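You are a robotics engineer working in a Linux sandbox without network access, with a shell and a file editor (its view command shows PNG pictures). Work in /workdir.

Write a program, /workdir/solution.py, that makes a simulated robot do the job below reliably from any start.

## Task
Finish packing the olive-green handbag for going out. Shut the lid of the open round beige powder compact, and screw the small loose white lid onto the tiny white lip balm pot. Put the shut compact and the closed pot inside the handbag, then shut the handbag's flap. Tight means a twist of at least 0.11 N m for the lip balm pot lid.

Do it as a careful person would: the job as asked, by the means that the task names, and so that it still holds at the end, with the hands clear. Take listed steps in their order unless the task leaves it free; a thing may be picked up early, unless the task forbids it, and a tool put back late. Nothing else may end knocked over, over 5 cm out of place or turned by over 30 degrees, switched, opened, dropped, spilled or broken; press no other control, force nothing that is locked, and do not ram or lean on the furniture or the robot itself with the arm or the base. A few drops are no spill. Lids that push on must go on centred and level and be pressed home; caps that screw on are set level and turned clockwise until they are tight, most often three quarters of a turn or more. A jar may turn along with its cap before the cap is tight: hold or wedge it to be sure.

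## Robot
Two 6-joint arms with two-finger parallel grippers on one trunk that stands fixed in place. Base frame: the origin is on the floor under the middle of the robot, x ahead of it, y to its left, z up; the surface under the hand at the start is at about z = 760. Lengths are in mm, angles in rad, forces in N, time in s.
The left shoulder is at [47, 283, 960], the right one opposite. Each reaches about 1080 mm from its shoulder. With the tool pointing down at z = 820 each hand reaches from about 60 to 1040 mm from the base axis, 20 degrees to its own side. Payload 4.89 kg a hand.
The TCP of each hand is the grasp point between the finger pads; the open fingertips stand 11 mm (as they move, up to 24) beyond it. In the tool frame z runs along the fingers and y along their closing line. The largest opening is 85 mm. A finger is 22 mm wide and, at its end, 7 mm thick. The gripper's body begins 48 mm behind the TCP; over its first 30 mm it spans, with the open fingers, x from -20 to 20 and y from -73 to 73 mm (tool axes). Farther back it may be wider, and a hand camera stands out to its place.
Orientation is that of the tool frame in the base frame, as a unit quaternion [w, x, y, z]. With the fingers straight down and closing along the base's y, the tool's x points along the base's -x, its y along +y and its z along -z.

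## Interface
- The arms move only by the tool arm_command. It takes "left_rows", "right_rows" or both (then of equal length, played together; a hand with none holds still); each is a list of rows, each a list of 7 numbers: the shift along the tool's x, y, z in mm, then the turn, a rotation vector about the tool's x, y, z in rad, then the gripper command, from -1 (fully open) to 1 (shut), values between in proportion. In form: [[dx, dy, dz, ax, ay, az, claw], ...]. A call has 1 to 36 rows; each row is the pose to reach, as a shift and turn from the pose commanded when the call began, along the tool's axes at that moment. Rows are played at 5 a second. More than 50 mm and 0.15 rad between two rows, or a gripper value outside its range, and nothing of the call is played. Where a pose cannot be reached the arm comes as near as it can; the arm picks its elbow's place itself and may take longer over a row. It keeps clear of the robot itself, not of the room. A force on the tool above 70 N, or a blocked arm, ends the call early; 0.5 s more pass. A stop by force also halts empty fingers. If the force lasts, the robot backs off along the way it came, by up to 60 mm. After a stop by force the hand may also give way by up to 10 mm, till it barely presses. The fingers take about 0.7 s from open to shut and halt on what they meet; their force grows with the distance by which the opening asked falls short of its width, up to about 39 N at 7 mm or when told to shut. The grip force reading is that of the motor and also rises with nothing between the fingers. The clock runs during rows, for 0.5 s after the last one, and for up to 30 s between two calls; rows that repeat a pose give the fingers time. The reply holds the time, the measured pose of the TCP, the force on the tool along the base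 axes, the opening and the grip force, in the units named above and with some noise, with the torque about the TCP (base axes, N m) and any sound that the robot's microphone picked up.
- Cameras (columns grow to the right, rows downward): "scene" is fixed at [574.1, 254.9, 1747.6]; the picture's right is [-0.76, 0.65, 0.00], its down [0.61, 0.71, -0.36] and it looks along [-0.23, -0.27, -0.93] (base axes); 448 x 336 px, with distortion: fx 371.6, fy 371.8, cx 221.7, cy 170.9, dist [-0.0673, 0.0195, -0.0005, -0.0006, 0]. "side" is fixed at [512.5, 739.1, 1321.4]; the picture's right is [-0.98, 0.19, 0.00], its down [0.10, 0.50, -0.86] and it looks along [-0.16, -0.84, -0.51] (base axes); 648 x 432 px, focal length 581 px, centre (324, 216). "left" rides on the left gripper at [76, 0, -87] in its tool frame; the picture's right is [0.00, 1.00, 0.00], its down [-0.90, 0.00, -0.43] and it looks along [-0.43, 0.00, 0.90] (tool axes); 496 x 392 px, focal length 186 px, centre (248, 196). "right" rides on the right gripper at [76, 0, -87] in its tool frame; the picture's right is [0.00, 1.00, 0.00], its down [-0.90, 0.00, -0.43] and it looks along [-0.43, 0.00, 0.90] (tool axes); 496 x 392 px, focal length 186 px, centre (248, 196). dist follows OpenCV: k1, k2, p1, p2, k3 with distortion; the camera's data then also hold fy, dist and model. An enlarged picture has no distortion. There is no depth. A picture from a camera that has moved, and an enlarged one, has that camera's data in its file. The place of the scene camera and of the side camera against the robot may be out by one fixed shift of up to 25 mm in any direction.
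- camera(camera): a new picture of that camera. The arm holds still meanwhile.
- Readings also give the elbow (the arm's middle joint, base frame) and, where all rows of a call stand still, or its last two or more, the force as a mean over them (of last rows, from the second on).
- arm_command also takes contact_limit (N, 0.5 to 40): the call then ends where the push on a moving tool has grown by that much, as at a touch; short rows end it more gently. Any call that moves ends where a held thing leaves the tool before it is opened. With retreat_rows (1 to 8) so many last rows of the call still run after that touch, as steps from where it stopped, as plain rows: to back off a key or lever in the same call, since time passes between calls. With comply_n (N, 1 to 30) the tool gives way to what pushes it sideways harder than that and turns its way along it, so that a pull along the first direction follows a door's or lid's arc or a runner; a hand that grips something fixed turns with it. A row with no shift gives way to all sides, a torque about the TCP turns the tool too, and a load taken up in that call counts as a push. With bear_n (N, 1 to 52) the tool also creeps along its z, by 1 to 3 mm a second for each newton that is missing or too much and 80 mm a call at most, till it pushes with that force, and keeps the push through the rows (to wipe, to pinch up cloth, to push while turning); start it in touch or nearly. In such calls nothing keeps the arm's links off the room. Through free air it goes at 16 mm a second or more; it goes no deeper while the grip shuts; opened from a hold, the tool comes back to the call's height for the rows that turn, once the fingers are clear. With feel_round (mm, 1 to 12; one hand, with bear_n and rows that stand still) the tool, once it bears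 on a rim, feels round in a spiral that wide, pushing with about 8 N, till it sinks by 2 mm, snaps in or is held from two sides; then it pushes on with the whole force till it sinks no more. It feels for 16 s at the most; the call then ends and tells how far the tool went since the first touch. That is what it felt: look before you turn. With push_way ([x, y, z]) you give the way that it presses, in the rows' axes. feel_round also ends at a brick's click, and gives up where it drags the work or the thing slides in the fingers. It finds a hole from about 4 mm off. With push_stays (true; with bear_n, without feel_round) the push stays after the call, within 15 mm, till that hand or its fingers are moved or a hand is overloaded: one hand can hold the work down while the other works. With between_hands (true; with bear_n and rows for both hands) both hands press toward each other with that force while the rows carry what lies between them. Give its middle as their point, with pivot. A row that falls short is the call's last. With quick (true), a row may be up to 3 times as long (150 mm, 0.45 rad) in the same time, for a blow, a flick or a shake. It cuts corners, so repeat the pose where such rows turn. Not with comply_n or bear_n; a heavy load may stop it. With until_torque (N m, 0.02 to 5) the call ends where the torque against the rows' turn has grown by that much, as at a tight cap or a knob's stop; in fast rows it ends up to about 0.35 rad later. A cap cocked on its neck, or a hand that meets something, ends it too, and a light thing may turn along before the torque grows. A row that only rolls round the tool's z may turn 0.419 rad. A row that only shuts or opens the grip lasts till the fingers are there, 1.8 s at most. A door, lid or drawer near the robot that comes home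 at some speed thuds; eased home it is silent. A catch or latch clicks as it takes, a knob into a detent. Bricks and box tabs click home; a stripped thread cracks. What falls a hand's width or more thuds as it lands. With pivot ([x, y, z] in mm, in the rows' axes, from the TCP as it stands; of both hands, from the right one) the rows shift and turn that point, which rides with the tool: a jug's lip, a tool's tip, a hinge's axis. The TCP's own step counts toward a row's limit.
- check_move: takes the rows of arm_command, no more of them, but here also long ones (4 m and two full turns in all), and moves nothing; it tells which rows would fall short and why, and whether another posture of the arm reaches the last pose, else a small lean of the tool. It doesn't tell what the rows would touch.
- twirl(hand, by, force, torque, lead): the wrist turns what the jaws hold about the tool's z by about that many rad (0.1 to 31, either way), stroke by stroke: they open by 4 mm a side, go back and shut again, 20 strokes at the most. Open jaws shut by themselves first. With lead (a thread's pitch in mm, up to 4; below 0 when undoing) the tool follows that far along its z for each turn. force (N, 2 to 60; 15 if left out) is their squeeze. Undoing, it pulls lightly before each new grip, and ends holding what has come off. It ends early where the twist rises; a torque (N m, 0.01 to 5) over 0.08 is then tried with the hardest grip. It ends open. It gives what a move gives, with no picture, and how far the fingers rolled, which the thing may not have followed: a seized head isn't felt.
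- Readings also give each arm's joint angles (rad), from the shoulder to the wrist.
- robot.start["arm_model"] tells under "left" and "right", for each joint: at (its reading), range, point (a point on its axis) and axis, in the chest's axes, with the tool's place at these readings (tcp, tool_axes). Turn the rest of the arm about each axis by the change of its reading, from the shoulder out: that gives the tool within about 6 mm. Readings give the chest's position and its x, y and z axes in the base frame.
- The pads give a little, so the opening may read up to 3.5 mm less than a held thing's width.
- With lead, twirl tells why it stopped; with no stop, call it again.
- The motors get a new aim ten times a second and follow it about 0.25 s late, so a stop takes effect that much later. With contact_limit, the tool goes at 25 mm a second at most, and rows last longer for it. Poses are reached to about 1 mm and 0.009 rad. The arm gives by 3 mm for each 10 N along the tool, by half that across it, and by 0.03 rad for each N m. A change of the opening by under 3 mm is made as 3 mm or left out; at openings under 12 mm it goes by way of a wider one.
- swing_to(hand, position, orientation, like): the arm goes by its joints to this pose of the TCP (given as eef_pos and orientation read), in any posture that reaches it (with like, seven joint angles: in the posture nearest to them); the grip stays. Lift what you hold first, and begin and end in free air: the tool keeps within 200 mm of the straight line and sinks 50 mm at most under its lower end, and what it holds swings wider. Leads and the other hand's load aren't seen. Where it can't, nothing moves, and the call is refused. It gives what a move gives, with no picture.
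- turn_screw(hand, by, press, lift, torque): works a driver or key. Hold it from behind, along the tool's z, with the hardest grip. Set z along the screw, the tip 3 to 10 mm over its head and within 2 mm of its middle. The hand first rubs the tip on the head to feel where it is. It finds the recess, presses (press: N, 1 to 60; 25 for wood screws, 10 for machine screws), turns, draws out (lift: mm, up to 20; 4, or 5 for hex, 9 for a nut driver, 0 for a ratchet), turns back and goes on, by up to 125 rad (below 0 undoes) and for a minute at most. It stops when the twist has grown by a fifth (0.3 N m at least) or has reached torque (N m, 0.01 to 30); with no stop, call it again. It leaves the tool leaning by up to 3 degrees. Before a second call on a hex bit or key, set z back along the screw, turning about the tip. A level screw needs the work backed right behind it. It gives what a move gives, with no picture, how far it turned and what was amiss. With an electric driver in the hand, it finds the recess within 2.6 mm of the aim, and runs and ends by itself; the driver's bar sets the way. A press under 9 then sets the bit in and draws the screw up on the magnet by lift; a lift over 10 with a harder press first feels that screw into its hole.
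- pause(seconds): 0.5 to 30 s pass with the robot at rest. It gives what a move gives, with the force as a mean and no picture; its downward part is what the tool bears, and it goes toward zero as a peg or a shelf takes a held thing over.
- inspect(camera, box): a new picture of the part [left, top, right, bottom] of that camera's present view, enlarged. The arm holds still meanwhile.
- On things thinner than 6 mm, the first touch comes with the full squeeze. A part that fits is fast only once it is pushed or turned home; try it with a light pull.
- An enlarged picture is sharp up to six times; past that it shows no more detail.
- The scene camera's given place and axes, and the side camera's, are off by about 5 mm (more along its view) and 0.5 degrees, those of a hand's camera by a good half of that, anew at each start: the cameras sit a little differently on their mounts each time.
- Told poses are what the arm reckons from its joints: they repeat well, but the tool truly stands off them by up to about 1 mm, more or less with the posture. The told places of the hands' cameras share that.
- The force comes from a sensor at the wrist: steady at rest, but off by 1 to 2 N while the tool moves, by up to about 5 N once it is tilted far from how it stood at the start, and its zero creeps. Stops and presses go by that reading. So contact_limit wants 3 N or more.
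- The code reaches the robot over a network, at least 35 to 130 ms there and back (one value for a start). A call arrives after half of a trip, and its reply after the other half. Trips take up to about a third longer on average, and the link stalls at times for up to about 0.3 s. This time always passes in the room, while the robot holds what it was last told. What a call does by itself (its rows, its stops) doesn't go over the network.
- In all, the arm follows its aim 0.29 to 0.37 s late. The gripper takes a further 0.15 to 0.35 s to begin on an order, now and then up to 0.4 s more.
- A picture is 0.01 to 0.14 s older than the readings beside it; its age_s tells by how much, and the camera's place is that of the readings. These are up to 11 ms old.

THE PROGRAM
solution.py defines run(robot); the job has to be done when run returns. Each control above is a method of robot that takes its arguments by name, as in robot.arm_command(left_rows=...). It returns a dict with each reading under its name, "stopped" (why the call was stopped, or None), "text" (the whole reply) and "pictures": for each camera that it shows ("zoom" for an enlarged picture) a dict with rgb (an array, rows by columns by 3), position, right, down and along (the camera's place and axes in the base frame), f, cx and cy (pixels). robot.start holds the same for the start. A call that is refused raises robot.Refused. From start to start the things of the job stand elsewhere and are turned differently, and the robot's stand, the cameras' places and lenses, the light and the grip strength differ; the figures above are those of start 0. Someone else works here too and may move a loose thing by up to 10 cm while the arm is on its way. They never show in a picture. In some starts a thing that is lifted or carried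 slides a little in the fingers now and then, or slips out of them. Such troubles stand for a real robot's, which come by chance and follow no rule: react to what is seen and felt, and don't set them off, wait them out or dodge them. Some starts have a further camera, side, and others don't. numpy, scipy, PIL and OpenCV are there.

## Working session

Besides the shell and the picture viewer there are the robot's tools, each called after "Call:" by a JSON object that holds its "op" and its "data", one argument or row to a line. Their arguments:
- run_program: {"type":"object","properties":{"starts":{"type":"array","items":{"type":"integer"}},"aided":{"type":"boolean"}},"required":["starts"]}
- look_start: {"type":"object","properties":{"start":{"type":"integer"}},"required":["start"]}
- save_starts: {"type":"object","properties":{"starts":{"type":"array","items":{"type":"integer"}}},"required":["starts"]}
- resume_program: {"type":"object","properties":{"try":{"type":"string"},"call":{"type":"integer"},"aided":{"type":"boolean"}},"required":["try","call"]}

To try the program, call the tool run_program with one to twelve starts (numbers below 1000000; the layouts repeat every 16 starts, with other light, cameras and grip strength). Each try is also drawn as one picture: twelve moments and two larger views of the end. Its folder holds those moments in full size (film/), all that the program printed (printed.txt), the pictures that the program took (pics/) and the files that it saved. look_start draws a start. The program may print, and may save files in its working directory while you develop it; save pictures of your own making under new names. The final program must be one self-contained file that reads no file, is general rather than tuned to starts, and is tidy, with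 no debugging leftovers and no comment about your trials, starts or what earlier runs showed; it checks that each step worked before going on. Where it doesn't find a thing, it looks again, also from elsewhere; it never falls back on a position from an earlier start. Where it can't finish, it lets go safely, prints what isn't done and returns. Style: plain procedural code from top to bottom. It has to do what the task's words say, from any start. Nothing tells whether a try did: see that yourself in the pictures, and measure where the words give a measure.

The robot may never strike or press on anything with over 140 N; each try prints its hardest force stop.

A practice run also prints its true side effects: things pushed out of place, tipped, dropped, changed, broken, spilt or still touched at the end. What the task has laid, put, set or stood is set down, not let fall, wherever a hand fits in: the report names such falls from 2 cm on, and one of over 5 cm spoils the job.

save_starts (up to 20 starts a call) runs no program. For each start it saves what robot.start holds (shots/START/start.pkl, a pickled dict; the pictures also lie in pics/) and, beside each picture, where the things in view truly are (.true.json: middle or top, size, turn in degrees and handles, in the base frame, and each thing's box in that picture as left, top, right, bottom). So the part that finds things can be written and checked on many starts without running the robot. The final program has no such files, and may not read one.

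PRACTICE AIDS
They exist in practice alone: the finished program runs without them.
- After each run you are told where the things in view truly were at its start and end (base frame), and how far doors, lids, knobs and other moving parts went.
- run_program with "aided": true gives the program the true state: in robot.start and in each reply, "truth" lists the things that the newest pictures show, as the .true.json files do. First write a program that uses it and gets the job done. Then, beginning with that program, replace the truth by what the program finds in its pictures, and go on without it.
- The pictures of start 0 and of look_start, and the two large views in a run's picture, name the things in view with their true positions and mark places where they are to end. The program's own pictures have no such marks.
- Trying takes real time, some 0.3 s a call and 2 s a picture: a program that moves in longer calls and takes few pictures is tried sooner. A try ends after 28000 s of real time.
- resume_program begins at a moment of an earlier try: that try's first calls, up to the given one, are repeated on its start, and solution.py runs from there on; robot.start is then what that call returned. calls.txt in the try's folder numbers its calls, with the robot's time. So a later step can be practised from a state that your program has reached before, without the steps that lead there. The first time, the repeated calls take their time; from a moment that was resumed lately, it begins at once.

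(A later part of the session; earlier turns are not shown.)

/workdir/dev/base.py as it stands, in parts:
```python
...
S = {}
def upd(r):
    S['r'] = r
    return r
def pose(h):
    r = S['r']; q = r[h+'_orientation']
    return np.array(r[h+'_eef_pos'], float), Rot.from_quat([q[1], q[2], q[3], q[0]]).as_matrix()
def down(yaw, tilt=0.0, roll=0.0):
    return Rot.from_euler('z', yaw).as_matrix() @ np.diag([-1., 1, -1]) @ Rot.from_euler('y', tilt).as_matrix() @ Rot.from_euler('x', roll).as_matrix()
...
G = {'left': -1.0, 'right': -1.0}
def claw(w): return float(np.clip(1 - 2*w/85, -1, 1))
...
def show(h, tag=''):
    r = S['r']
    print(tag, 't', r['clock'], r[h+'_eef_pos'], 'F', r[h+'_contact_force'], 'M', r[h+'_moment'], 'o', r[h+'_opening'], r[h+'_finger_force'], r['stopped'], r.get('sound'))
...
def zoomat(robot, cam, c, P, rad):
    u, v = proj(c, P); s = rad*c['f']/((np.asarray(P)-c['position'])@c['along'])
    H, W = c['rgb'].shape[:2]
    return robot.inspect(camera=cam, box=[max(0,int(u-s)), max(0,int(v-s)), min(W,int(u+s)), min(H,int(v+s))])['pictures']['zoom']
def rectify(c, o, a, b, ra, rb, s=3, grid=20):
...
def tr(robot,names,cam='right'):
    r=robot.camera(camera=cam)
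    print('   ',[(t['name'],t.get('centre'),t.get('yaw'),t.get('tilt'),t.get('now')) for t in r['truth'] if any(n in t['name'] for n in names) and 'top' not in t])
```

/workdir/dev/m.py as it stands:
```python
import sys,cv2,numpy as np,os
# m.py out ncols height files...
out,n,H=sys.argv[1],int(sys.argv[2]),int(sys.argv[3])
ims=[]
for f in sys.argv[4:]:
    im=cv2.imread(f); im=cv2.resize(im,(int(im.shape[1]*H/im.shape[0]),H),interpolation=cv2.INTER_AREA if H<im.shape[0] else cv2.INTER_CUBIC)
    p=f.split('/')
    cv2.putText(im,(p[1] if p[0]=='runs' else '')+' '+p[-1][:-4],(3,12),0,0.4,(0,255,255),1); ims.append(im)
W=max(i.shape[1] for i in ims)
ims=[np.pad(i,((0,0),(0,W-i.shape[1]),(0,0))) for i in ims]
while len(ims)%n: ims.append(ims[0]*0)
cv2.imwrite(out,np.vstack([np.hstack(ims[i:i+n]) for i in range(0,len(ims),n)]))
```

Call:
{"op": "resume_program", "data": {
  "try": "004_start0",
  "call": 33,
  "aided": true
}}

```text
start 0: the program ran to its end; ended at 87 s after 27 calls; force stops 0; side effects: balm pot/cap is still touched; picture: runs/008_start0/film.png
truly, at the start (base frame, mm): beige compact lid middle [436.0, -206.0, 804.0], turned to 100.1 degrees (shut 0.0, open 120.0); lip balm pot middle [312.0, -124.0, 771.0], turned 81.0 degrees; olive handbag top [573.0, 171.0, 766.0], turned -162.0 degrees; powder compact middle [407.0, -174.0, 766.0], turned -138.0 degrees; olive handbag flap middle [605.0, 74.0, 951.0], turned to 150.0 degrees (shut 0.0, open 150.0); olive handbag middle [573.0, 171.0, 830.0], turned -162.0 degrees
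truly, at the end (base frame, mm): beige compact lid middle [436.0, -206.0, 804.0], turned to 100.1 degrees (shut 0.0, open 120.0); lip balm pot middle [324.0, -134.0, 771.0], turned 51.0 degrees; olive handbag top [573.0, 171.0, 766.0], turned -162.0 degrees; powder compact middle [407.0, -174.0, 766.0], turned -138.0 degrees; olive handbag flap middle [605.0, 74.0, 951.0], turned to 150.0 degrees (shut 0.0, open 150.0); lip balm pot lid middle [324.0, -134.0, 780.0], turned 172.0 degrees; makeup brush middle [570.0, -390.0, 776.0], turned 94.0 degrees; highlighter box middle [640.0, -30.0, 764.0], turned -48.0 degrees; nude eyeshadow palette lid middle [660.0, -140.0, 771.0], turned to -0.0 degrees (shut 0.0, open 120.0); nude eyeshadow palette middle [660.0, -140.0, 764.0], turned -98.0 degrees; makeup brush middle [635.0, -390.0, 776.0], turned 87.0 degrees; thin bangle middle [695.0, -245.0, 762.0], turned 120.0 degrees; olive handbag middle [573.0, 171.0, 830.0], turned -162.0 degrees; binder clip lever middle [724.0, -31.0, 768.0], turned to -0.0 degrees (shut 0.0, open 41.0)
truly, parts that move: beige compact lid turns from 0 (shut) to 120 (open) degrees: 100.1 at the start, 100.1 to 100.1 on the way, 100.1 at the end; olive handbag flap turns from 0 (shut) to 150 (open) degrees: 150 at the start, 150 to 150 on the way, 150 at the end; nude eyeshadow palette lid turns from 0 (shut) to 120 (open) degrees: -0 at the start, -0 to -0 on the way, -0 at the end; binder clip lever turns from 0 (shut) to 41 (open) degrees: -0 at the start, -0 to -0 on the way, -0 at the end
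 t 59.5 [312.5, -124.3, 818.2] F [-0.8, -0.6, 0.8] M [0.1, -0.13, -0.02] o 9.6 0.1 None None
 t 60.4 [313.4, -125.4, 818.4] F [-0.3, 0.2, 0.0] M [-0.04, -0.06, -0.01] o 9.6 0.0 None None
 t 62.1 [313.7, -125.4, 809.4] F [-1.7, -1.5, 11.9] M [0.02, 0.03, 0.0] o 9.6 0.2 None None
 t 63.8 [314.1, -125.4, 809.1] F [-1.1, -0.5, 19.3] M [-0.01, 0.07, 0.0] o 9.6 0.2 None None
20 0 3.056 t 66.6 [314.9, -125.9, 808.6] F [-0.5, 1.3, 17.3] M [0.07, -0.08, 0.0] o 8.8 0.3 None None
20 1 3.061 t 68.1 [315.3, -126.8, 808.7] F [-1.6, 2.5, 19.9] M [0.05, 0.06, 0.01] o 8.8 0.3 None None
    [('lip balm pot', [316.0, -123.0, 771.0], 53.0, 1, None), ('lip balm pot lid', [316.0, -124.0, 780.0], 174.0, 1, None)]
 t 69.8 [316.3, -126.9, 808.2] F [-2.9, 1.5, 28.5] M [0.02, 0.12, 0.02] o 9.2 1.5 None None
30 0 3.061 t 71.3 [317.1, -128.0, 808.3] F [-3.5, 3.9, 31.2] M [0.02, 0.08, 0.02] o 9.6 2.2 None None
30 1 3.058 t 72.8 [318.1, -128.8, 808.3] F [-3.7, 4.1, 31.1] M [0.05, 0.06, 0.01] o 9.2 1.6 None None
    [('lip balm pot', [318.0, -125.0, 771.0], 53.0, 1, None), ('lip balm pot lid', [318.0, -126.0, 780.0], 174.0, 1, None)]
 t 74.5 [318.7, -129.4, 808.0] F [-4.6, 3.3, 38.9] M [0.03, 0.12, 0.0] o 10.0 3.4 None None
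40 0 3.056 t 76.0 [319.3, -130.4, 807.9] F [-4.0, 4.1, 41.8] M [0.12, 0.13, 0.02] o 10.0 4.0 None None
40 1 3.056 t 77.5 [319.8, -131.4, 808.0] F [-4.2, 5.2, 39.4] M [0.12, 0.07, -0.01] o 9.6 2.7 None None
    [('lip balm pot', [320.0, -128.0, 771.0], 52.0, 1, None), ('lip balm pot lid', [320.0, -128.0, 780.0], 173.0, 1, None)]
 t 79.2 [320.7, -132.0, 807.8] F [-4.4, 4.2, 44.6] M [0.08, 0.08, 0.0] o 10.0 4.3 None None
45 0 3.058 t 80.7 [321.3, -133.2, 807.8] F [-4.2, 5.5, 44.1] M [0.27, -0.03, 0.01] o 10.0 4.1 None None
45 1 3.056 t 82.2 [321.9, -134.8, 807.7] F [-3.8, 5.2, 46.8] M [0.31, 0.04, 0.02] o 10.4 4.9 None None
    [('lip balm pot', [322.0, -131.0, 771.0], 52.0, 1, None), ('lip balm pot lid', [322.0, -131.0, 780.0], 172.0, 1, None)]
 t 83.9 [322.7, -135.5, 807.6] F [-5.2, 4.7, 49.9] M [0.17, 0.2, 0.02] o 10.4 5.3 None None
50 0 3.054 t 85.4 [323.5, -136.7, 807.6] F [-3.8, 5.8, 49.5] M [0.19, 0.18, 0.01] o 10.4 5.6 None None
50 1 3.058 t 86.9 [324.1, -137.6, 807.9] F [-3.4, 7.1, 49.4] M [0.08, 0.23, 0.0] o 10.4 5.3 None None
    [('lip balm pot', [324.0, -134.0, 771.0], 51.0, 1, None), ('lip balm pot lid', [324.0, -134.0, 780.0], 172.0, 1, None)]
```

```bash
cd /workdir
cat >> dev/base.py <<'E'
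SIDE={'right':1,'left':-1}
def ik(h,p,R):
    s=SIDE[h]; B=np.array([60,-420*s,960.]); z=R[:,2]
    W=np.asarray(p)-242*z; d=W-B
    psi=np.arctan2(d[1],d[0])-np.arcsin(s*134/np.hypot(d[0],d[1]))
    u=np.array([np.cos(psi),np.sin(psi),0]); n=np.array([-u[1],u[0],0])
    a=np.cross(z,n); a/=np.linalg.norm(a)
    w=d-100*a; r,hh=w@u,w[2]
    q3=np.arccos(np.clip((r*r+hh*hh-425**2-392**2)/(2*425*392),-1,1))
    q1=np.arctan2(r,hh)-np.arctan2(392*np.sin(q3),425+392*np.cos(q3))
    q4=q1+q3-np.arctan2(-a[2],a@u)
    q6=s*np.arctan2(np.cross(-a,R[:,0])@z,-a@R[:,0])
    return np.array([s*psi,q1,0,q3,q4,np.arccos(s*z@n),q6])
def go(robot,h,p,R=None,g=None,step=45,astep=0.13,hold=2,**kw):
    p0,R0=pose(h); p=np.array(p,float)
    if R is None: R=R0
    if g is not None: G[h]=g
    ax=np.cross(R0[:,2],R[:,2]); sw=ax/max(np.linalg.norm(ax),1e-9)*np.arctan2(np.linalg.norm(ax),R0[:,2]@R[:,2])
    M=(Rot.from_rotvec(sw).as_matrix()@R0).T@R; tw=np.arctan2(M[1,0],M[0,0])
    want=SIDE[h]*(ik(h,p,R)[6]-S['r'][h+'_joint angles'][6])
    tw+=2*np.pi*np.round((want-tw)/(2*np.pi))
    n=max(1,int(np.ceil(max(np.linalg.norm(p-p0)/step,np.hypot(np.linalg.norm(sw),tw)/astep))))
    way=[(p0+(p-p0)*i/n,Rot.from_rotvec(sw*i/n).as_matrix()@R0@Rot.from_euler('z',tw*i/n).as_matrix()) for i in range(1,n+1)]
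    return follow(robot,h,way,hold,**kw)
def follow(robot,h,way,hold=2,**kw):
    for k in range(0,len(way),30):
        p0,R0=pose(h)
        rows=[[*map(float,R0.T@(p-p0)),*map(float,Rot.from_matrix(R0.T@R).as_rotvec()),G[h]] for p,R in way[k:k+30]]
        r=upd(robot.arm_command(**{h+'_rows':rows+[rows[-1]]*hold},**kw))
        if r['stopped']: break
    return r
Z=np.array([0,0,1.])
E
cat dev/base.py > solution.py; cat >> solution.py <<'E'
def run(robot):
    upd(robot.start)
    C=np.array([441,173,760.]); a=np.radians(-97.3)
    ex=np.array([np.cos(a),np.sin(a),0]); ey=np.cross(Z,ex)
    def look(h,eye,R,at,rad):
        go(robot,h,eye-R@np.array([76,0,-87]),R); print(np.round(ik(h,*pose(h)),3),S['r'][h+'_joint angles'],S['r']['stopped'])
        c=robot.camera(camera=h)['pictures'][h]
        z=zoomat(robot,h,c,at,rad); z['rgb']=(255*(z['rgb']/255)**.6).astype(np.uint8); return z
    z=look('left',C+Z*480,down(a+np.pi/2,0.2),C+Z*140+ey*40,150)
    cv2.imwrite('top.png',rectify(z,C+Z*140,ex,-ey,(-140,140),(-160,70),3))
    go(robot,'left',[400,400,1250],down(0))
    z=look('right',C+Z*190+ey*60+ex*500,down(a+np.pi,-1.2),C+Z*150+ey*50+ex*115,150)
    cv2.imwrite('end.png',rectify(z,C+ex*112,ey,-Z,(-70,190),(-280,10),3))
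    z=look('right',C+Z*290+ey*330+ex*150,down(a-np.pi/2-0.6,-0.5),C+Z*170+ey*100,170)
    cv2.imwrite('back.png',cv2.cvtColor(z['rgb'],cv2.COLOR_RGB2BGR))
    pickle.dump(z,open('back.pkl','wb'))
E
```

```text
(no output)
```

Call:
{"op": "run_program", "data": {
  "starts": [3]
}}

```text
start 3: the program ran to its end; ended at 12 s after 10 calls; force stops 0; side effects: none; picture: runs/009_start3/film.png
truly, at the start (base frame, mm): beige compact lid middle [558.0, -12.0, 804.0], turned to 100.1 degrees (shut 0.0, open 120.0); lip balm pot middle [366.0, -104.0, 771.0], turned -2.0 degrees; olive handbag top [441.0, 173.0, 766.0], turned -97.0 degrees; powder compact middle [596.0, 10.0, 766.0], turned 120.0 degrees; olive handbag flap middle [542.0, 160.0, 951.0], turned to 150.0 degrees (shut 0.0, open 150.0); nude eyeshadow palette lid middle [610.0, -190.0, 771.0], turned to -0.0 degrees (shut 0.0, open 120.0); nude eyeshadow palette middle [610.0, -190.0, 764.0], turned -98.0 degrees; highlighter box middle [590.0, -80.0, 764.0], turned -48.0 degrees; binder clip lever middle [674.0, -81.0, 768.0], turned to -0.0 degrees (shut 0.0, open 41.0); binder clip middle [675.0, -83.0, 764.0], turned -170.0 degrees; thin bangle middle [645.0, -295.0, 762.0], turned 120.0 degrees; rose eyeshadow palette lid middle [735.0, -185.0, 771.0], turned to -0.0 degrees (shut 0.0, open 120.0); rose eyeshadow palette middle [735.0, -185.0, 764.0], turned -86.0 degrees; hand cream pot lid middle [745.0, 0.0, 796.0], turned -90.0 degrees; olive handbag middle [441.0, 173.0, 830.0], turned -97.0 degrees; lipstick cap middle [785.0, -301.0, 814.0], turned -90.0 degrees
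truly, at the end (base frame, mm): beige compact lid middle [558.0, -12.0, 804.0], turned to 100.1 degrees (shut 0.0, open 120.0); lip balm pot middle [366.0, -104.0, 771.0], turned -2.0 degrees; olive handbag top [441.0, 173.0, 766.0], turned -97.0 degrees; powder compact middle [596.0, 10.0, 766.0], turned 120.0 degrees; olive handbag flap middle [542.0, 160.0, 951.0], turned to 150.0 degrees (shut 0.0, open 150.0); hand cream pot lid middle [745.0, 0.0, 796.0], turned -90.0 degrees; hand cream pot middle [745.0, 0.0, 779.0], turned -90.0 degrees; nail polish bottle cap middle [825.0, -34.0, 797.0], turned -90.0 degrees; binder clip lever middle [674.0, -81.0, 768.0], turned to -0.0 degrees (shut 0.0, open 41.0); binder clip middle [675.0, -83.0, 764.0], turned -170.0 degrees; nail polish bottle cap middle [819.0, -82.0, 797.0], turned -90.0 degrees; highlighter box middle [590.0, -80.0, 764.0], turned -48.0 degrees; nail polish bottle middle [825.0, -34.0, 781.0], turned -90.0 degrees; nail polish bottle middle [819.0, -82.0, 781.0], turned -90.0 degrees; nail polish bottle cap middle [825.0, -130.0, 797.0], turned -90.0 degrees; ink pad middle [805.0, 210.0, 768.0], turned -90.0 degrees
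truly, parts that move: beige compact lid turns from 0 (shut) to 120 (open) degrees: 100.1 at the start, 100.1 to 100.1 on the way, 100.1 at the end; olive handbag flap turns from 0 (shut) to 150 (open) degrees: 150 at the start, 150 to 150 on the way, 150 at the end; nude eyeshadow palette lid turns from 0 (shut) to 120 (open) degrees: -0 at the start, -0 to -0 on the way, -0 at the end; binder clip lever turns from 0 (shut) to 41 (open) degrees: -0 at the start, -0 to -0 on the way, -0 at the end; rose eyeshadow palette lid turns from 0 (shut) to 120 (open) degrees: -0 at the start, -0 to -0 on the way, -0 at the end; pink compact lid turns from 0 (shut) to 120 (open) degrees: -0 at the start, -0 to -0 on the way, -0 at the end
[0.247 0.102 0.    1.436 1.344 1.547 0.116] [0.248, 0.103, 0.0, 1.435, 1.342, 1.548, 0.117] None
[-0.45  -0.112  0.     2.348  1.547  0.486 -2.32 ] [-0.45, -0.113, 0.0, 2.349, 1.546, 0.487, -2.32] None
[ 0.352  0.785  0.     0.822  1.354  1.136 -2.115] [0.351, 0.784, 0.0, 0.824, 1.354, 1.134, -2.117] None
```

```bash
cd /workdir && python3 dev/m.py dev/v.png 2 700 runs/009_start3/{top,end,back}.png runs/009_start3/film/11*
```

```text
(no output)
```

View /workdir/dev/v.png

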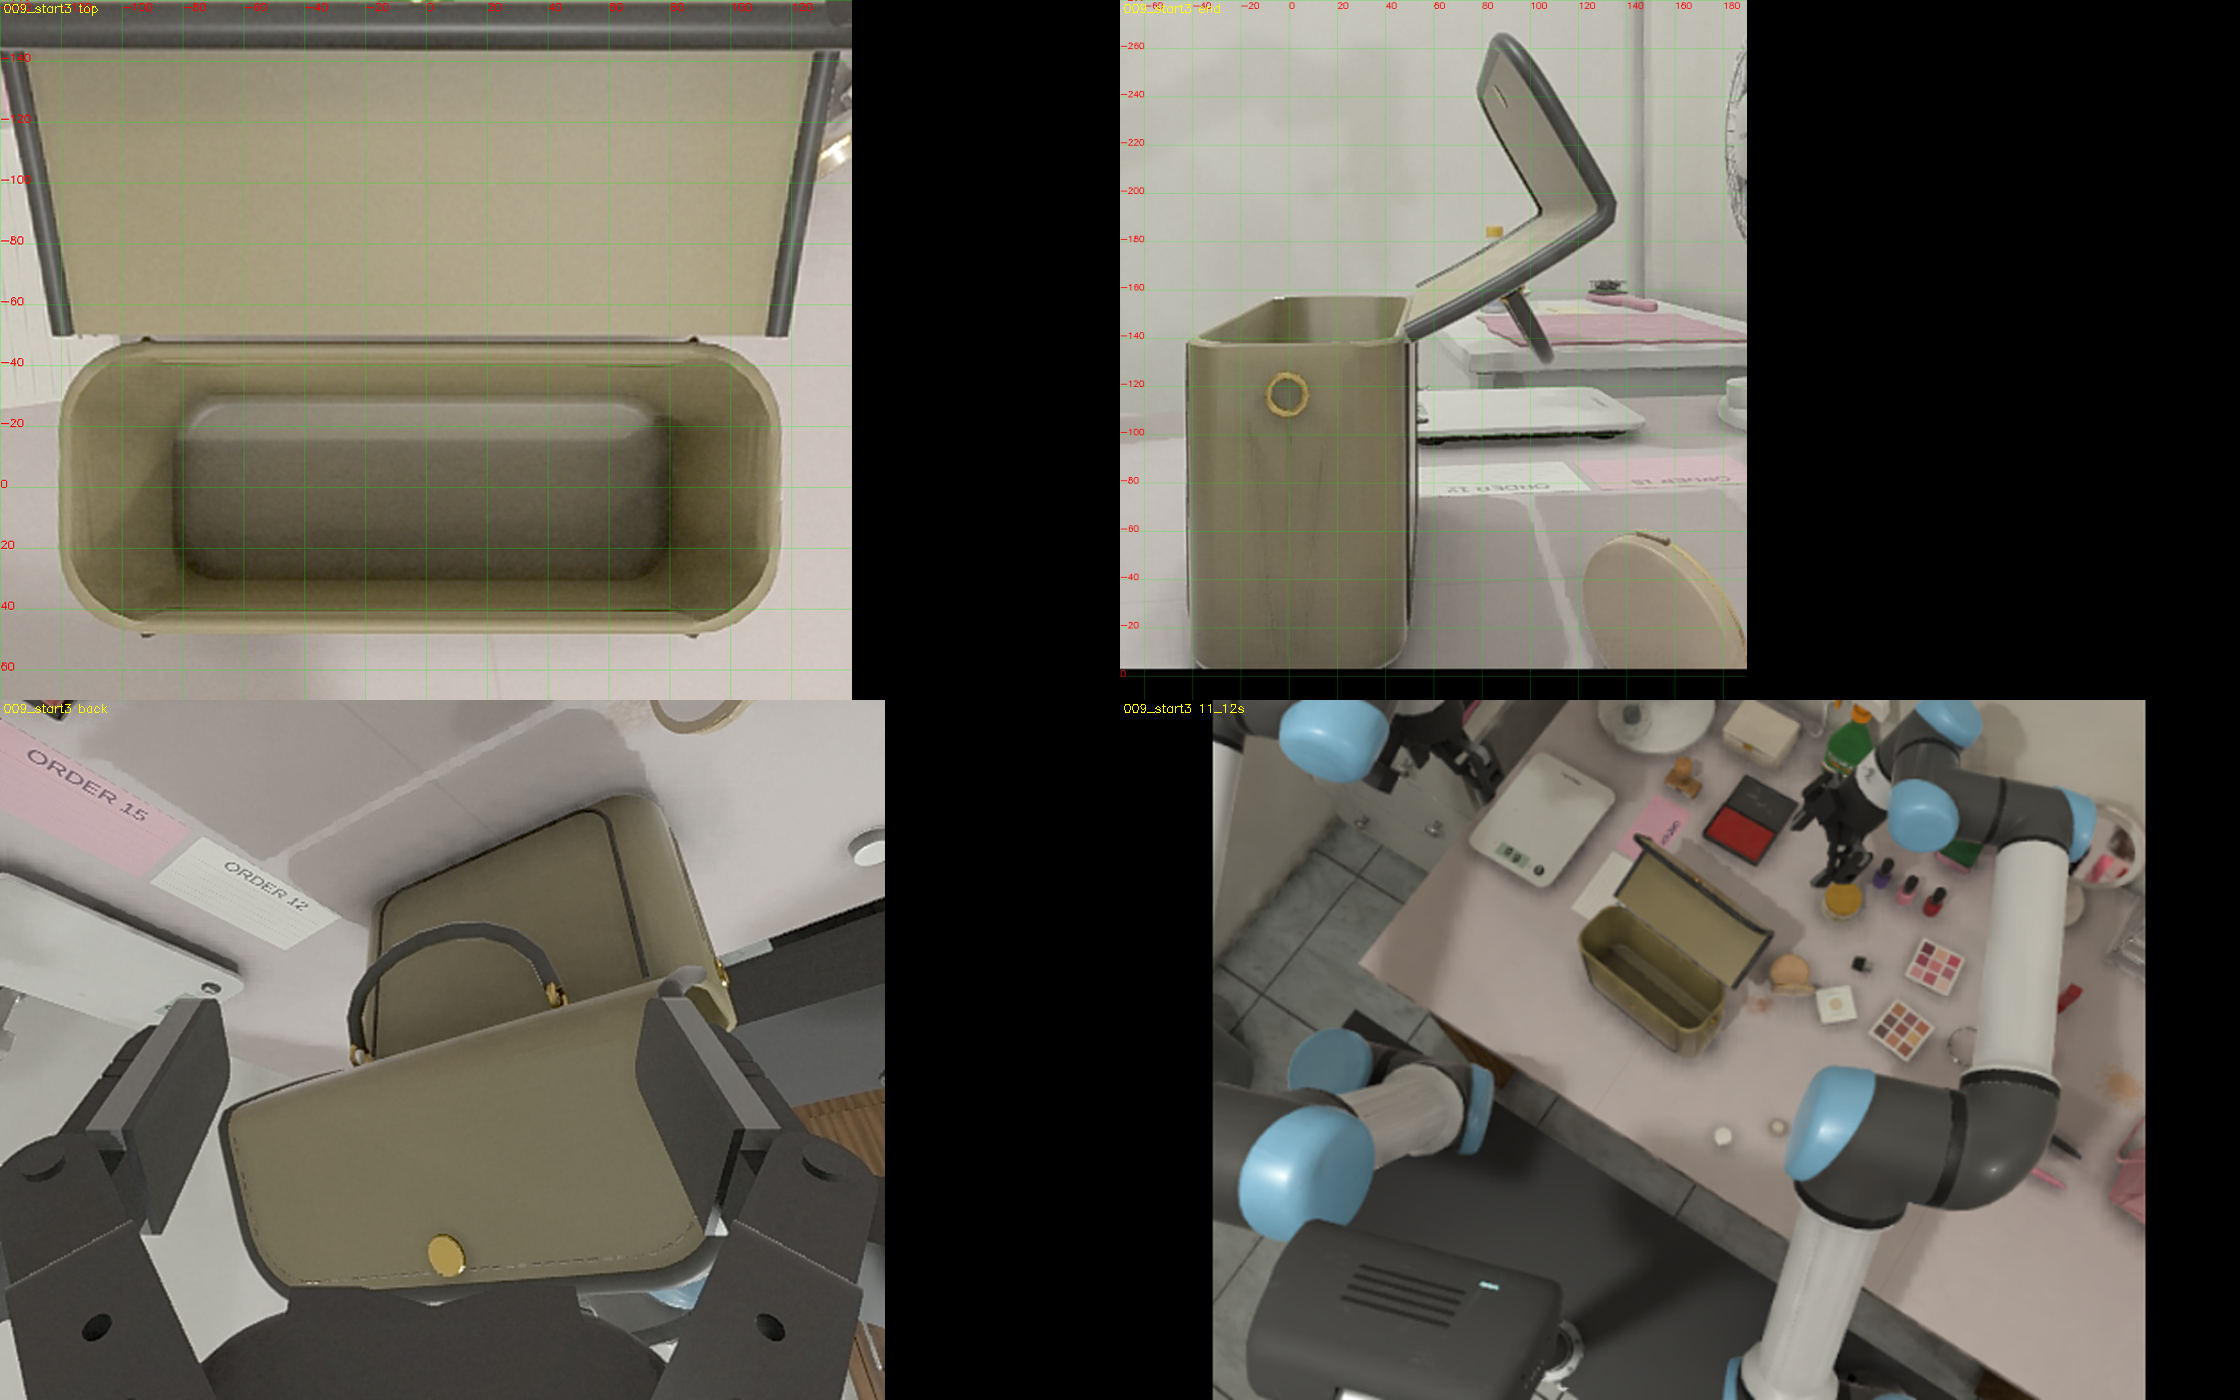

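```bash
cd /workdir
cat dev/base.py > solution.py; cat >> solution.py <<'E'
def run(robot):
    upd(robot.start)
    h='right'; G[h]=1
    c=robot.camera(camera='side')['pictures']['side']
    p,R=pose(h)
    go(robot,h,p,R,claw(40),hold=3)
    go(robot,h,[313,-124,822],R)
    R=down(2.6)
    g=claw(9)
    go(robot,h,[313,-124,822],R,g,hold=3);show(h)
    go(robot,h,[313,-124,812],R,g,hold=3);show(h)
    r=upd(robot.arm_command(right_rows=[[0,0,0,0,0,0,g]]*5,bear_n=10)); show(h)
    zoomat(robot,'side',c,[313,-124,785],40)
    for n in (20,30,40,45,50):
      r=upd(robot.arm_command(right_rows=[[0,0,0,0,0,0,g]]*5,bear_n=n)); show(h)
      for i in range(2):
        r=upd(robot.arm_command(right_rows=[[0,0,0,0,0,0,g]]*3+[[0,0,0,0,0,0.02*k,g] for k in range(1,16)],bear_n=n)); show(h,f'{n} {i} {r["right_joint angles"][-1]}')
      tr(robot,['balm'])
E
```

```text
(no output)
```

Call:
{"op": "resume_program", "data": {
  "try": "004_start0",
  "call": 33,
  "aided": true
}}

```text
start 0: the program ran to its end; ended at 124 s after 28 calls; force stops 0; side effects: balm pot/cap is still touched; picture: runs/010_start0/film.png
truly, at the start (base frame, mm): beige compact lid middle [436.0, -206.0, 804.0], turned to 100.1 degrees (shut 0.0, open 120.0); lip balm pot middle [312.0, -124.0, 771.0], turned 81.0 degrees; olive handbag top [573.0, 171.0, 766.0], turned -162.0 degrees; powder compact middle [407.0, -174.0, 766.0], turned -138.0 degrees; olive handbag flap middle [605.0, 74.0, 951.0], turned to 150.0 degrees (shut 0.0, open 150.0); olive handbag middle [573.0, 171.0, 830.0], turned -162.0 degrees
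truly, at the end (base frame, mm): beige compact lid middle [436.0, -206.0, 804.0], turned to 100.1 degrees (shut 0.0, open 120.0); lip balm pot middle [318.0, -122.0, 771.0], turned -90.0 degrees; olive handbag top [573.0, 171.0, 766.0], turned -162.0 degrees; powder compact middle [407.0, -174.0, 766.0], turned -138.0 degrees; olive handbag flap middle [605.0, 74.0, 951.0], turned to 150.0 degrees (shut 0.0, open 150.0); lip balm pot lid middle [318.0, -122.0, 780.0], turned 8.0 degrees; highlighter box middle [640.0, -30.0, 764.0], turned -48.0 degrees; nude eyeshadow palette lid middle [660.0, -140.0, 771.0], turned to -0.0 degrees (shut 0.0, open 120.0); nude eyeshadow palette middle [660.0, -140.0, 764.0], turned -98.0 degrees; makeup brush middle [570.0, -390.0, 776.0], turned 94.0 degrees; olive handbag middle [573.0, 171.0, 830.0], turned -162.0 degrees; makeup brush middle [635.0, -390.0, 776.0], turned 87.0 degrees; thin bangle middle [695.0, -245.0, 762.0], turned 120.0 degrees; binder clip lever middle [724.0, -31.0, 768.0], turned to -0.0 degrees (shut 0.0, open 41.0)
truly, parts that move: beige compact lid turns from 0 (shut) to 120 (open) degrees: 100.1 at the start, 100.1 to 100.1 on the way, 100.1 at the end; olive handbag flap turns from 0 (shut) to 150 (open) degrees: 150 at the start, 150 to 150 on the way, 150 at the end; nude eyeshadow palette lid turns from 0 (shut) to 120 (open) degrees: -0 at the start, -0 to -0 on the way, -0 at the end; binder clip lever turns from 0 (shut) to 41 (open) degrees: -0 at the start, -0 to -0 on the way, -0 at the end
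 t 68.6 [313.1, -123.3, 821.8] F [0.4, 0.4, -0.3] M [-0.06, 0.04, 0.0] o 9.6 0.1 None None
 t 70.1 [313.2, -124.7, 812.7] F [-0.4, -0.3, 0.6] M [0.06, -0.07, -0.01] o 9.6 0.0 None None
 t 71.7 [313.2, -124.5, 809.5] F [-1.4, -1.1, 10.6] M [0.03, 0.0, 0.02] o 9.6 0.4 None None
 t 73.5 [313.7, -124.1, 809.2] F [-1.9, -0.4, 18.2] M [0.09, -0.06, 0.01] o 9.6 0.4 None None
20 0 -1.789 t 77.8 [314.2, -123.8, 809.2] F [-0.7, -0.9, 20.3] M [0.09, -0.12, 0.01] o 9.6 0.1 None None
20 1 -1.491 t 82.1 [313.9, -123.8, 809.2] F [-0.6, -1.2, 19.8] M [0.09, -0.1, 0.02] o 9.6 0.0 None None
    [('lip balm pot', [315.0, -122.0, 771.0], 28.0, 0, None), ('lip balm pot lid', [315.0, -122.0, 780.0], 142.0, 0, None)]
 t 84.5 [315.0, -123.0, 808.7] F [-2.0, -1.0, 29.3] M [0.05, 0.05, 0.0] o 8.4 0.1 None None
30 0 -1.196 t 88.8 [315.3, -122.9, 808.6] F [-1.9, -0.5, 30.9] M [0.03, -0.02, 0.04] o 8.4 0.8 None None
30 1 -0.894 t 93.1 [315.0, -123.1, 808.6] F [-1.2, -0.5, 30.0] M [0.06, -0.07, 0.04] o 8.4 0.3 None None
    [('lip balm pot', [317.0, -122.0, 771.0], 1.0, 0, None), ('lip balm pot lid', [317.0, -122.0, 780.0], 108.0, 1, None)]
 t 94.9 [315.1, -122.8, 808.4] F [-1.8, -1.1, 38.5] M [0.01, -0.02, -0.01] o 8.8 1.6 None None
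40 0 -0.59 t 99.2 [315.6, -122.1, 808.4] F [-0.9, 0.8, 40.5] M [0.05, -0.04, 0.06] o 8.8 1.7 None None
40 1 -0.291 t 103.5 [315.6, -122.6, 808.4] F [-0.4, 1.0, 38.2] M [0.05, -0.11, 0.1] o 8.8 1.3 None None
    [('lip balm pot', [318.0, -122.0, 771.0], -28.0, 0, None), ('lip balm pot lid', [318.0, -122.0, 780.0], 75.0, 1, None)]
 t 105.5 [316.0, -122.6, 808.4] F [-1.0, 0.9, 43.7] M [-0.07, -0.06, 0.0] o 8.8 2.0 None None
45 0 0.009 t 109.7 [316.3, -122.7, 808.4] F [-0.5, 0.5, 43.6] M [-0.02, -0.08, 0.09] o 8.8 2.0 None None
45 1 0.309 t 114.0 [316.2, -122.7, 808.3] F [-1.4, 0.7, 46.1] M [-0.03, -0.02, 0.09] o 9.2 2.4 None None
    [('lip balm pot', [318.0, -123.0, 771.0], -57.0, 0, None), ('lip balm pot lid', [318.0, -123.0, 780.0], 41.0, 1, None)]
 t 115.7 [316.3, -122.5, 808.3] F [-1.5, 0.3, 48.9] M [-0.06, 0.0, -0.01] o 9.2 3.0 None None
50 0 0.607 t 120.0 [316.3, -122.3, 808.3] F [-0.1, -1.8, 49.1] M [0.01, -0.06, 0.12] o 9.2 2.2 None None
50 1 0.906 t 124.3 [316.6, -122.1, 808.2] F [-1.7, 0.1, 48.6] M [0.04, -0.03, 0.12] o 9.2 3.1 None None
    [('lip balm pot', [318.0, -122.0, 771.0], -90.0, 0, None), ('lip balm pot lid', [318.0, -122.0, 780.0], 8.0, 1, None)]
```

```bash
cd /workdir
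cat dev/base.py > solution.py; cat >> solution.py <<'E'
def tr(robot,names,cam='side'):
    r=robot.camera(camera=cam)
    print('   ',[(t.get('centre'),t.get('yaw',t.get('now')),t.get('tilt')) for t in r['truth'] if t['name'] in names and 'top' not in t])
def sh(h,tag):
    r=S['r']; print(tag,r[h+'_eef_pos'][2],r.get(h+'_mean force'),(r['stopped'] or '')[:70],[l for l in r['text'].split('\n') if not l.startswith(('left','right','chest','clock','stopped'))],end='')
def run(robot):
    upd(robot.start)
    h='right'
    pv=np.array([429.4,-199,772.]); f=np.array([-.67,.742,0])
    R=down(np.arctan2(f[1],f[0])+np.pi)
    def tcp(th,r=55,n=9):
        th=np.radians(th); return pv+r*(np.cos(th)*f+np.sin(th)*Z)+n*(-np.sin(th)*f+np.cos(th)*Z)-11*f+24*Z
    go(robot,h,tcp(118)+60*Z,R,1)
    go(robot,h,tcp(118),R,1)
    a=118
    for b in (90,70,50,30,15,8):
        follow(robot,h,[(tcp(t),R) for t in np.linspace(a,b,8)[1:]]); a=b; sh(h,b); tr(robot,['powder compact','beige compact lid'])
    r=upd(robot.arm_command(right_rows=[[0,0,0,0,0,0,1]]*8,bear_n=10)); sh(h,'bear'); tr(robot,['powder compact','beige compact lid'])
    go(robot,h,tcp(0)+100*Z,R,1);tr(robot,['powder compact','beige compact lid'])
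    go(robot,h,[400,-350,1150],down(0),1)
    h='left'
    a=np.radians(-162); ex=np.array([np.cos(a),np.sin(a),0]); f=-np.cross(Z,ex); pv=np.array([588,125,903.])
    R=down(np.arctan2(f[1],f[0])+np.pi)
    def tcp(th):
        th=np.radians(th); return pv+99*(np.cos(th)*f+np.sin(th)*Z)-15*f+12*Z
    go(robot,h,tcp(150)-15*f+120*Z,R,1)
    go(robot,h,tcp(150)-15*f,R,1)
    a=150
    for b in (135,120,110,100,90,80,70):
        follow(robot,h,[(tcp(t),R) for t in np.linspace(a,b,8)]); a=b; sh(h,b); tr(robot,['olive handbag','olive handbag flap'])
E
```

```text
(no output)
```

Call:
{"op": "run_program", "data": {
  "starts": [0],
  "aided": true
}}

```text
start 0: the program ran to its end; ended at 50 s after 35 calls; force stops 0; side effects: none; picture: runs/011_start0/film.png
truly, at the start (base frame, mm): beige compact lid middle [436.0, -206.0, 804.0], turned to 100.1 degrees (shut 0.0, open 120.0); lip balm pot middle [312.0, -124.0, 771.0], turned 81.0 degrees; olive handbag top [573.0, 171.0, 766.0], turned -162.0 degrees; powder compact middle [407.0, -174.0, 766.0], turned -138.0 degrees; olive handbag flap middle [605.0, 74.0, 951.0], turned to 150.0 degrees (shut 0.0, open 150.0); olive handbag middle [573.0, 171.0, 830.0], turned -162.0 degrees
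truly, at the end (base frame, mm): beige compact lid middle [407.0, -174.0, 777.0], turned to -0.0 degrees (shut 0.0, open 120.0); lip balm pot middle [312.0, -124.0, 771.0], turned 81.0 degrees; olive handbag top [572.0, 173.0, 766.0], turned -162.0 degrees; powder compact middle [407.0, -174.0, 766.0], turned -138.0 degrees; olive handbag flap middle [566.0, 193.0, 888.0], turned to -0.0 degrees (shut 0.0, open 150.0); olive handbag middle [572.0, 173.0, 830.0], turned -162.0 degrees; highlighter box middle [640.0, -30.0, 764.0], turned -48.0 degrees; hand cream pot lid middle [795.0, 50.0, 796.0], turned -90.0 degrees; hand cream pot middle [795.0, 50.0, 779.0], turned -90.0 degrees; binder clip lever middle [724.0, -31.0, 768.0], turned to -0.0 degrees (shut 0.0, open 41.0); index card middle [615.0, 390.0, 760.0], turned -180.0 degrees; lip balm pot lid middle [360.0, 10.0, 765.0], turned 90.0 degrees; ink pad middle [855.0, 260.0, 768.0], turned -90.0 degrees; nail polish bottle cap middle [875.0, 16.0, 797.0], turned -90.0 degrees; nude eyeshadow palette lid middle [660.0, -140.0, 771.0], turned to -0.0 degrees (shut 0.0, open 120.0); nude eyeshadow palette middle [660.0, -140.0, 764.0], turned -98.0 degrees
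truly, parts that move: beige compact lid turns from 0 (shut) to 120 (open) degrees: 100.1 at the start, -0 to 100.1 on the way, -0 at the end; olive handbag flap turns from 0 (shut) to 150 (open) degrees: 150 at the start, -0 to 150 on the way, -0 at the end; nude eyeshadow palette lid turns from 0 (shut) to 120 (open) degrees: -0 at the start, -0 to -0 on the way, -0 at the end; pink compact lid turns from 0 (shut) to 120 (open) degrees: -0 at the start, -0 to -0 on the way, -0 at the end; binder clip lever turns from 0 (shut) to 41 (open) degrees: -0 at the start, -0 to -0 on the way, -0 at the end; rose eyeshadow palette lid turns from 0 (shut) to 120 (open) degrees: -0 at the start, -0 to -0 on the way, -0 at the end
90 851.1 [-0.03, -0.34, -0.14]  []    [([432.0, -202.0, 805.0], 89.9, None), ([407.0, -174.0, 766.0], -138.0, 0), ([740.0, -335.0, 766.0], -95.0, 0)]
70 851.1 [0.19, -0.26, -0.58]  []    [([424.0, -193.0, 805.0], 69.5, None), ([407.0, -174.0, 766.0], -138.0, 0), ([740.0, -335.0, 766.0], -95.0, 0)]
50 843.6 [-0.25, 0.05, -0.7]  []    [([417.0, -186.0, 801.0], 50.1, None), ([407.0, -174.0, 766.0], -138.0, 0), ([740.0, -335.0, 766.0], -95.0, 0)]
30 831.3 [-0.31, 0.11, 0.75]  []    [([412.0, -179.0, 793.0], 29.9, None), ([407.0, -174.0, 766.0], -138.0, 0), ([740.0, -335.0, 766.0], -95.0, 0)]
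15 818.8 [0.03, 0.66, 0.96]  []    [([409.0, -176.0, 785.0], 14.5, None), ([407.0, -174.0, 766.0], -138.0, 0), ([740.0, -335.0, 766.0], -95.0, 0)]
8 812.3 [-0.03, 0.07, 0.3]  []    [([408.0, -175.0, 782.0], 7.3, None), ([407.0, -174.0, 766.0], -138.0, 0), ([740.0, -335.0, 766.0], -95.0, 0)]
bear 805.1 [-1.76, -0.9, 7.33]  ['heard: click']    [([407.0, -174.0, 777.0], -0.0, None), ([407.0, -174.0, 766.0], -138.0, 0), ([740.0, -335.0, 766.0], -95.0, 0)]
    [([407.0, -174.0, 777.0], -0.0, None), ([407.0, -174.0, 766.0], -138.0, 0), ([740.0, -335.0, 766.0], -95.0, 0)]
135 985.1 [0.04, -1.56, 0.05]  []    [([601.0, 87.0, 961.0], 137.4, None), ([572.0, 173.0, 830.0], -162.0, 0)]
120 1000.7 [-0.23, -0.82, -0.38]  []    [([595.0, 104.0, 971.0], 120.9, None), ([572.0, 173.0, 830.0], -162.0, 0)]
110 1007.9 [-0.22, -0.6, -1.32]  []    [([591.0, 116.0, 974.0], 111.1, None), ([572.0, 173.0, 830.0], -162.0, 0)]
100 1012.7 [0.42, -0.58, -0.04]  []    [([587.0, 128.0, 975.0], 100.8, None), ([572.0, 173.0, 830.0], -162.0, 0)]
90 1013.7 [0.58, -0.48, -0.66]  []    [([583.0, 139.0, 974.0], 91.0, None), ([572.0, 173.0, 830.0], -162.0, 0)]
80 1012.4 [0.25, -0.9, -0.69]  ['heard: click']    [([566.0, 193.0, 888.0], -0.0, None), ([572.0, 173.0, 830.0], -162.0, 0)]
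70 1008.8 [-0.32, -1.18, -0.07]  []    [([566.0, 193.0, 888.0], -0.0, None), ([572.0, 173.0, 830.0], -162.0, 0)]
```

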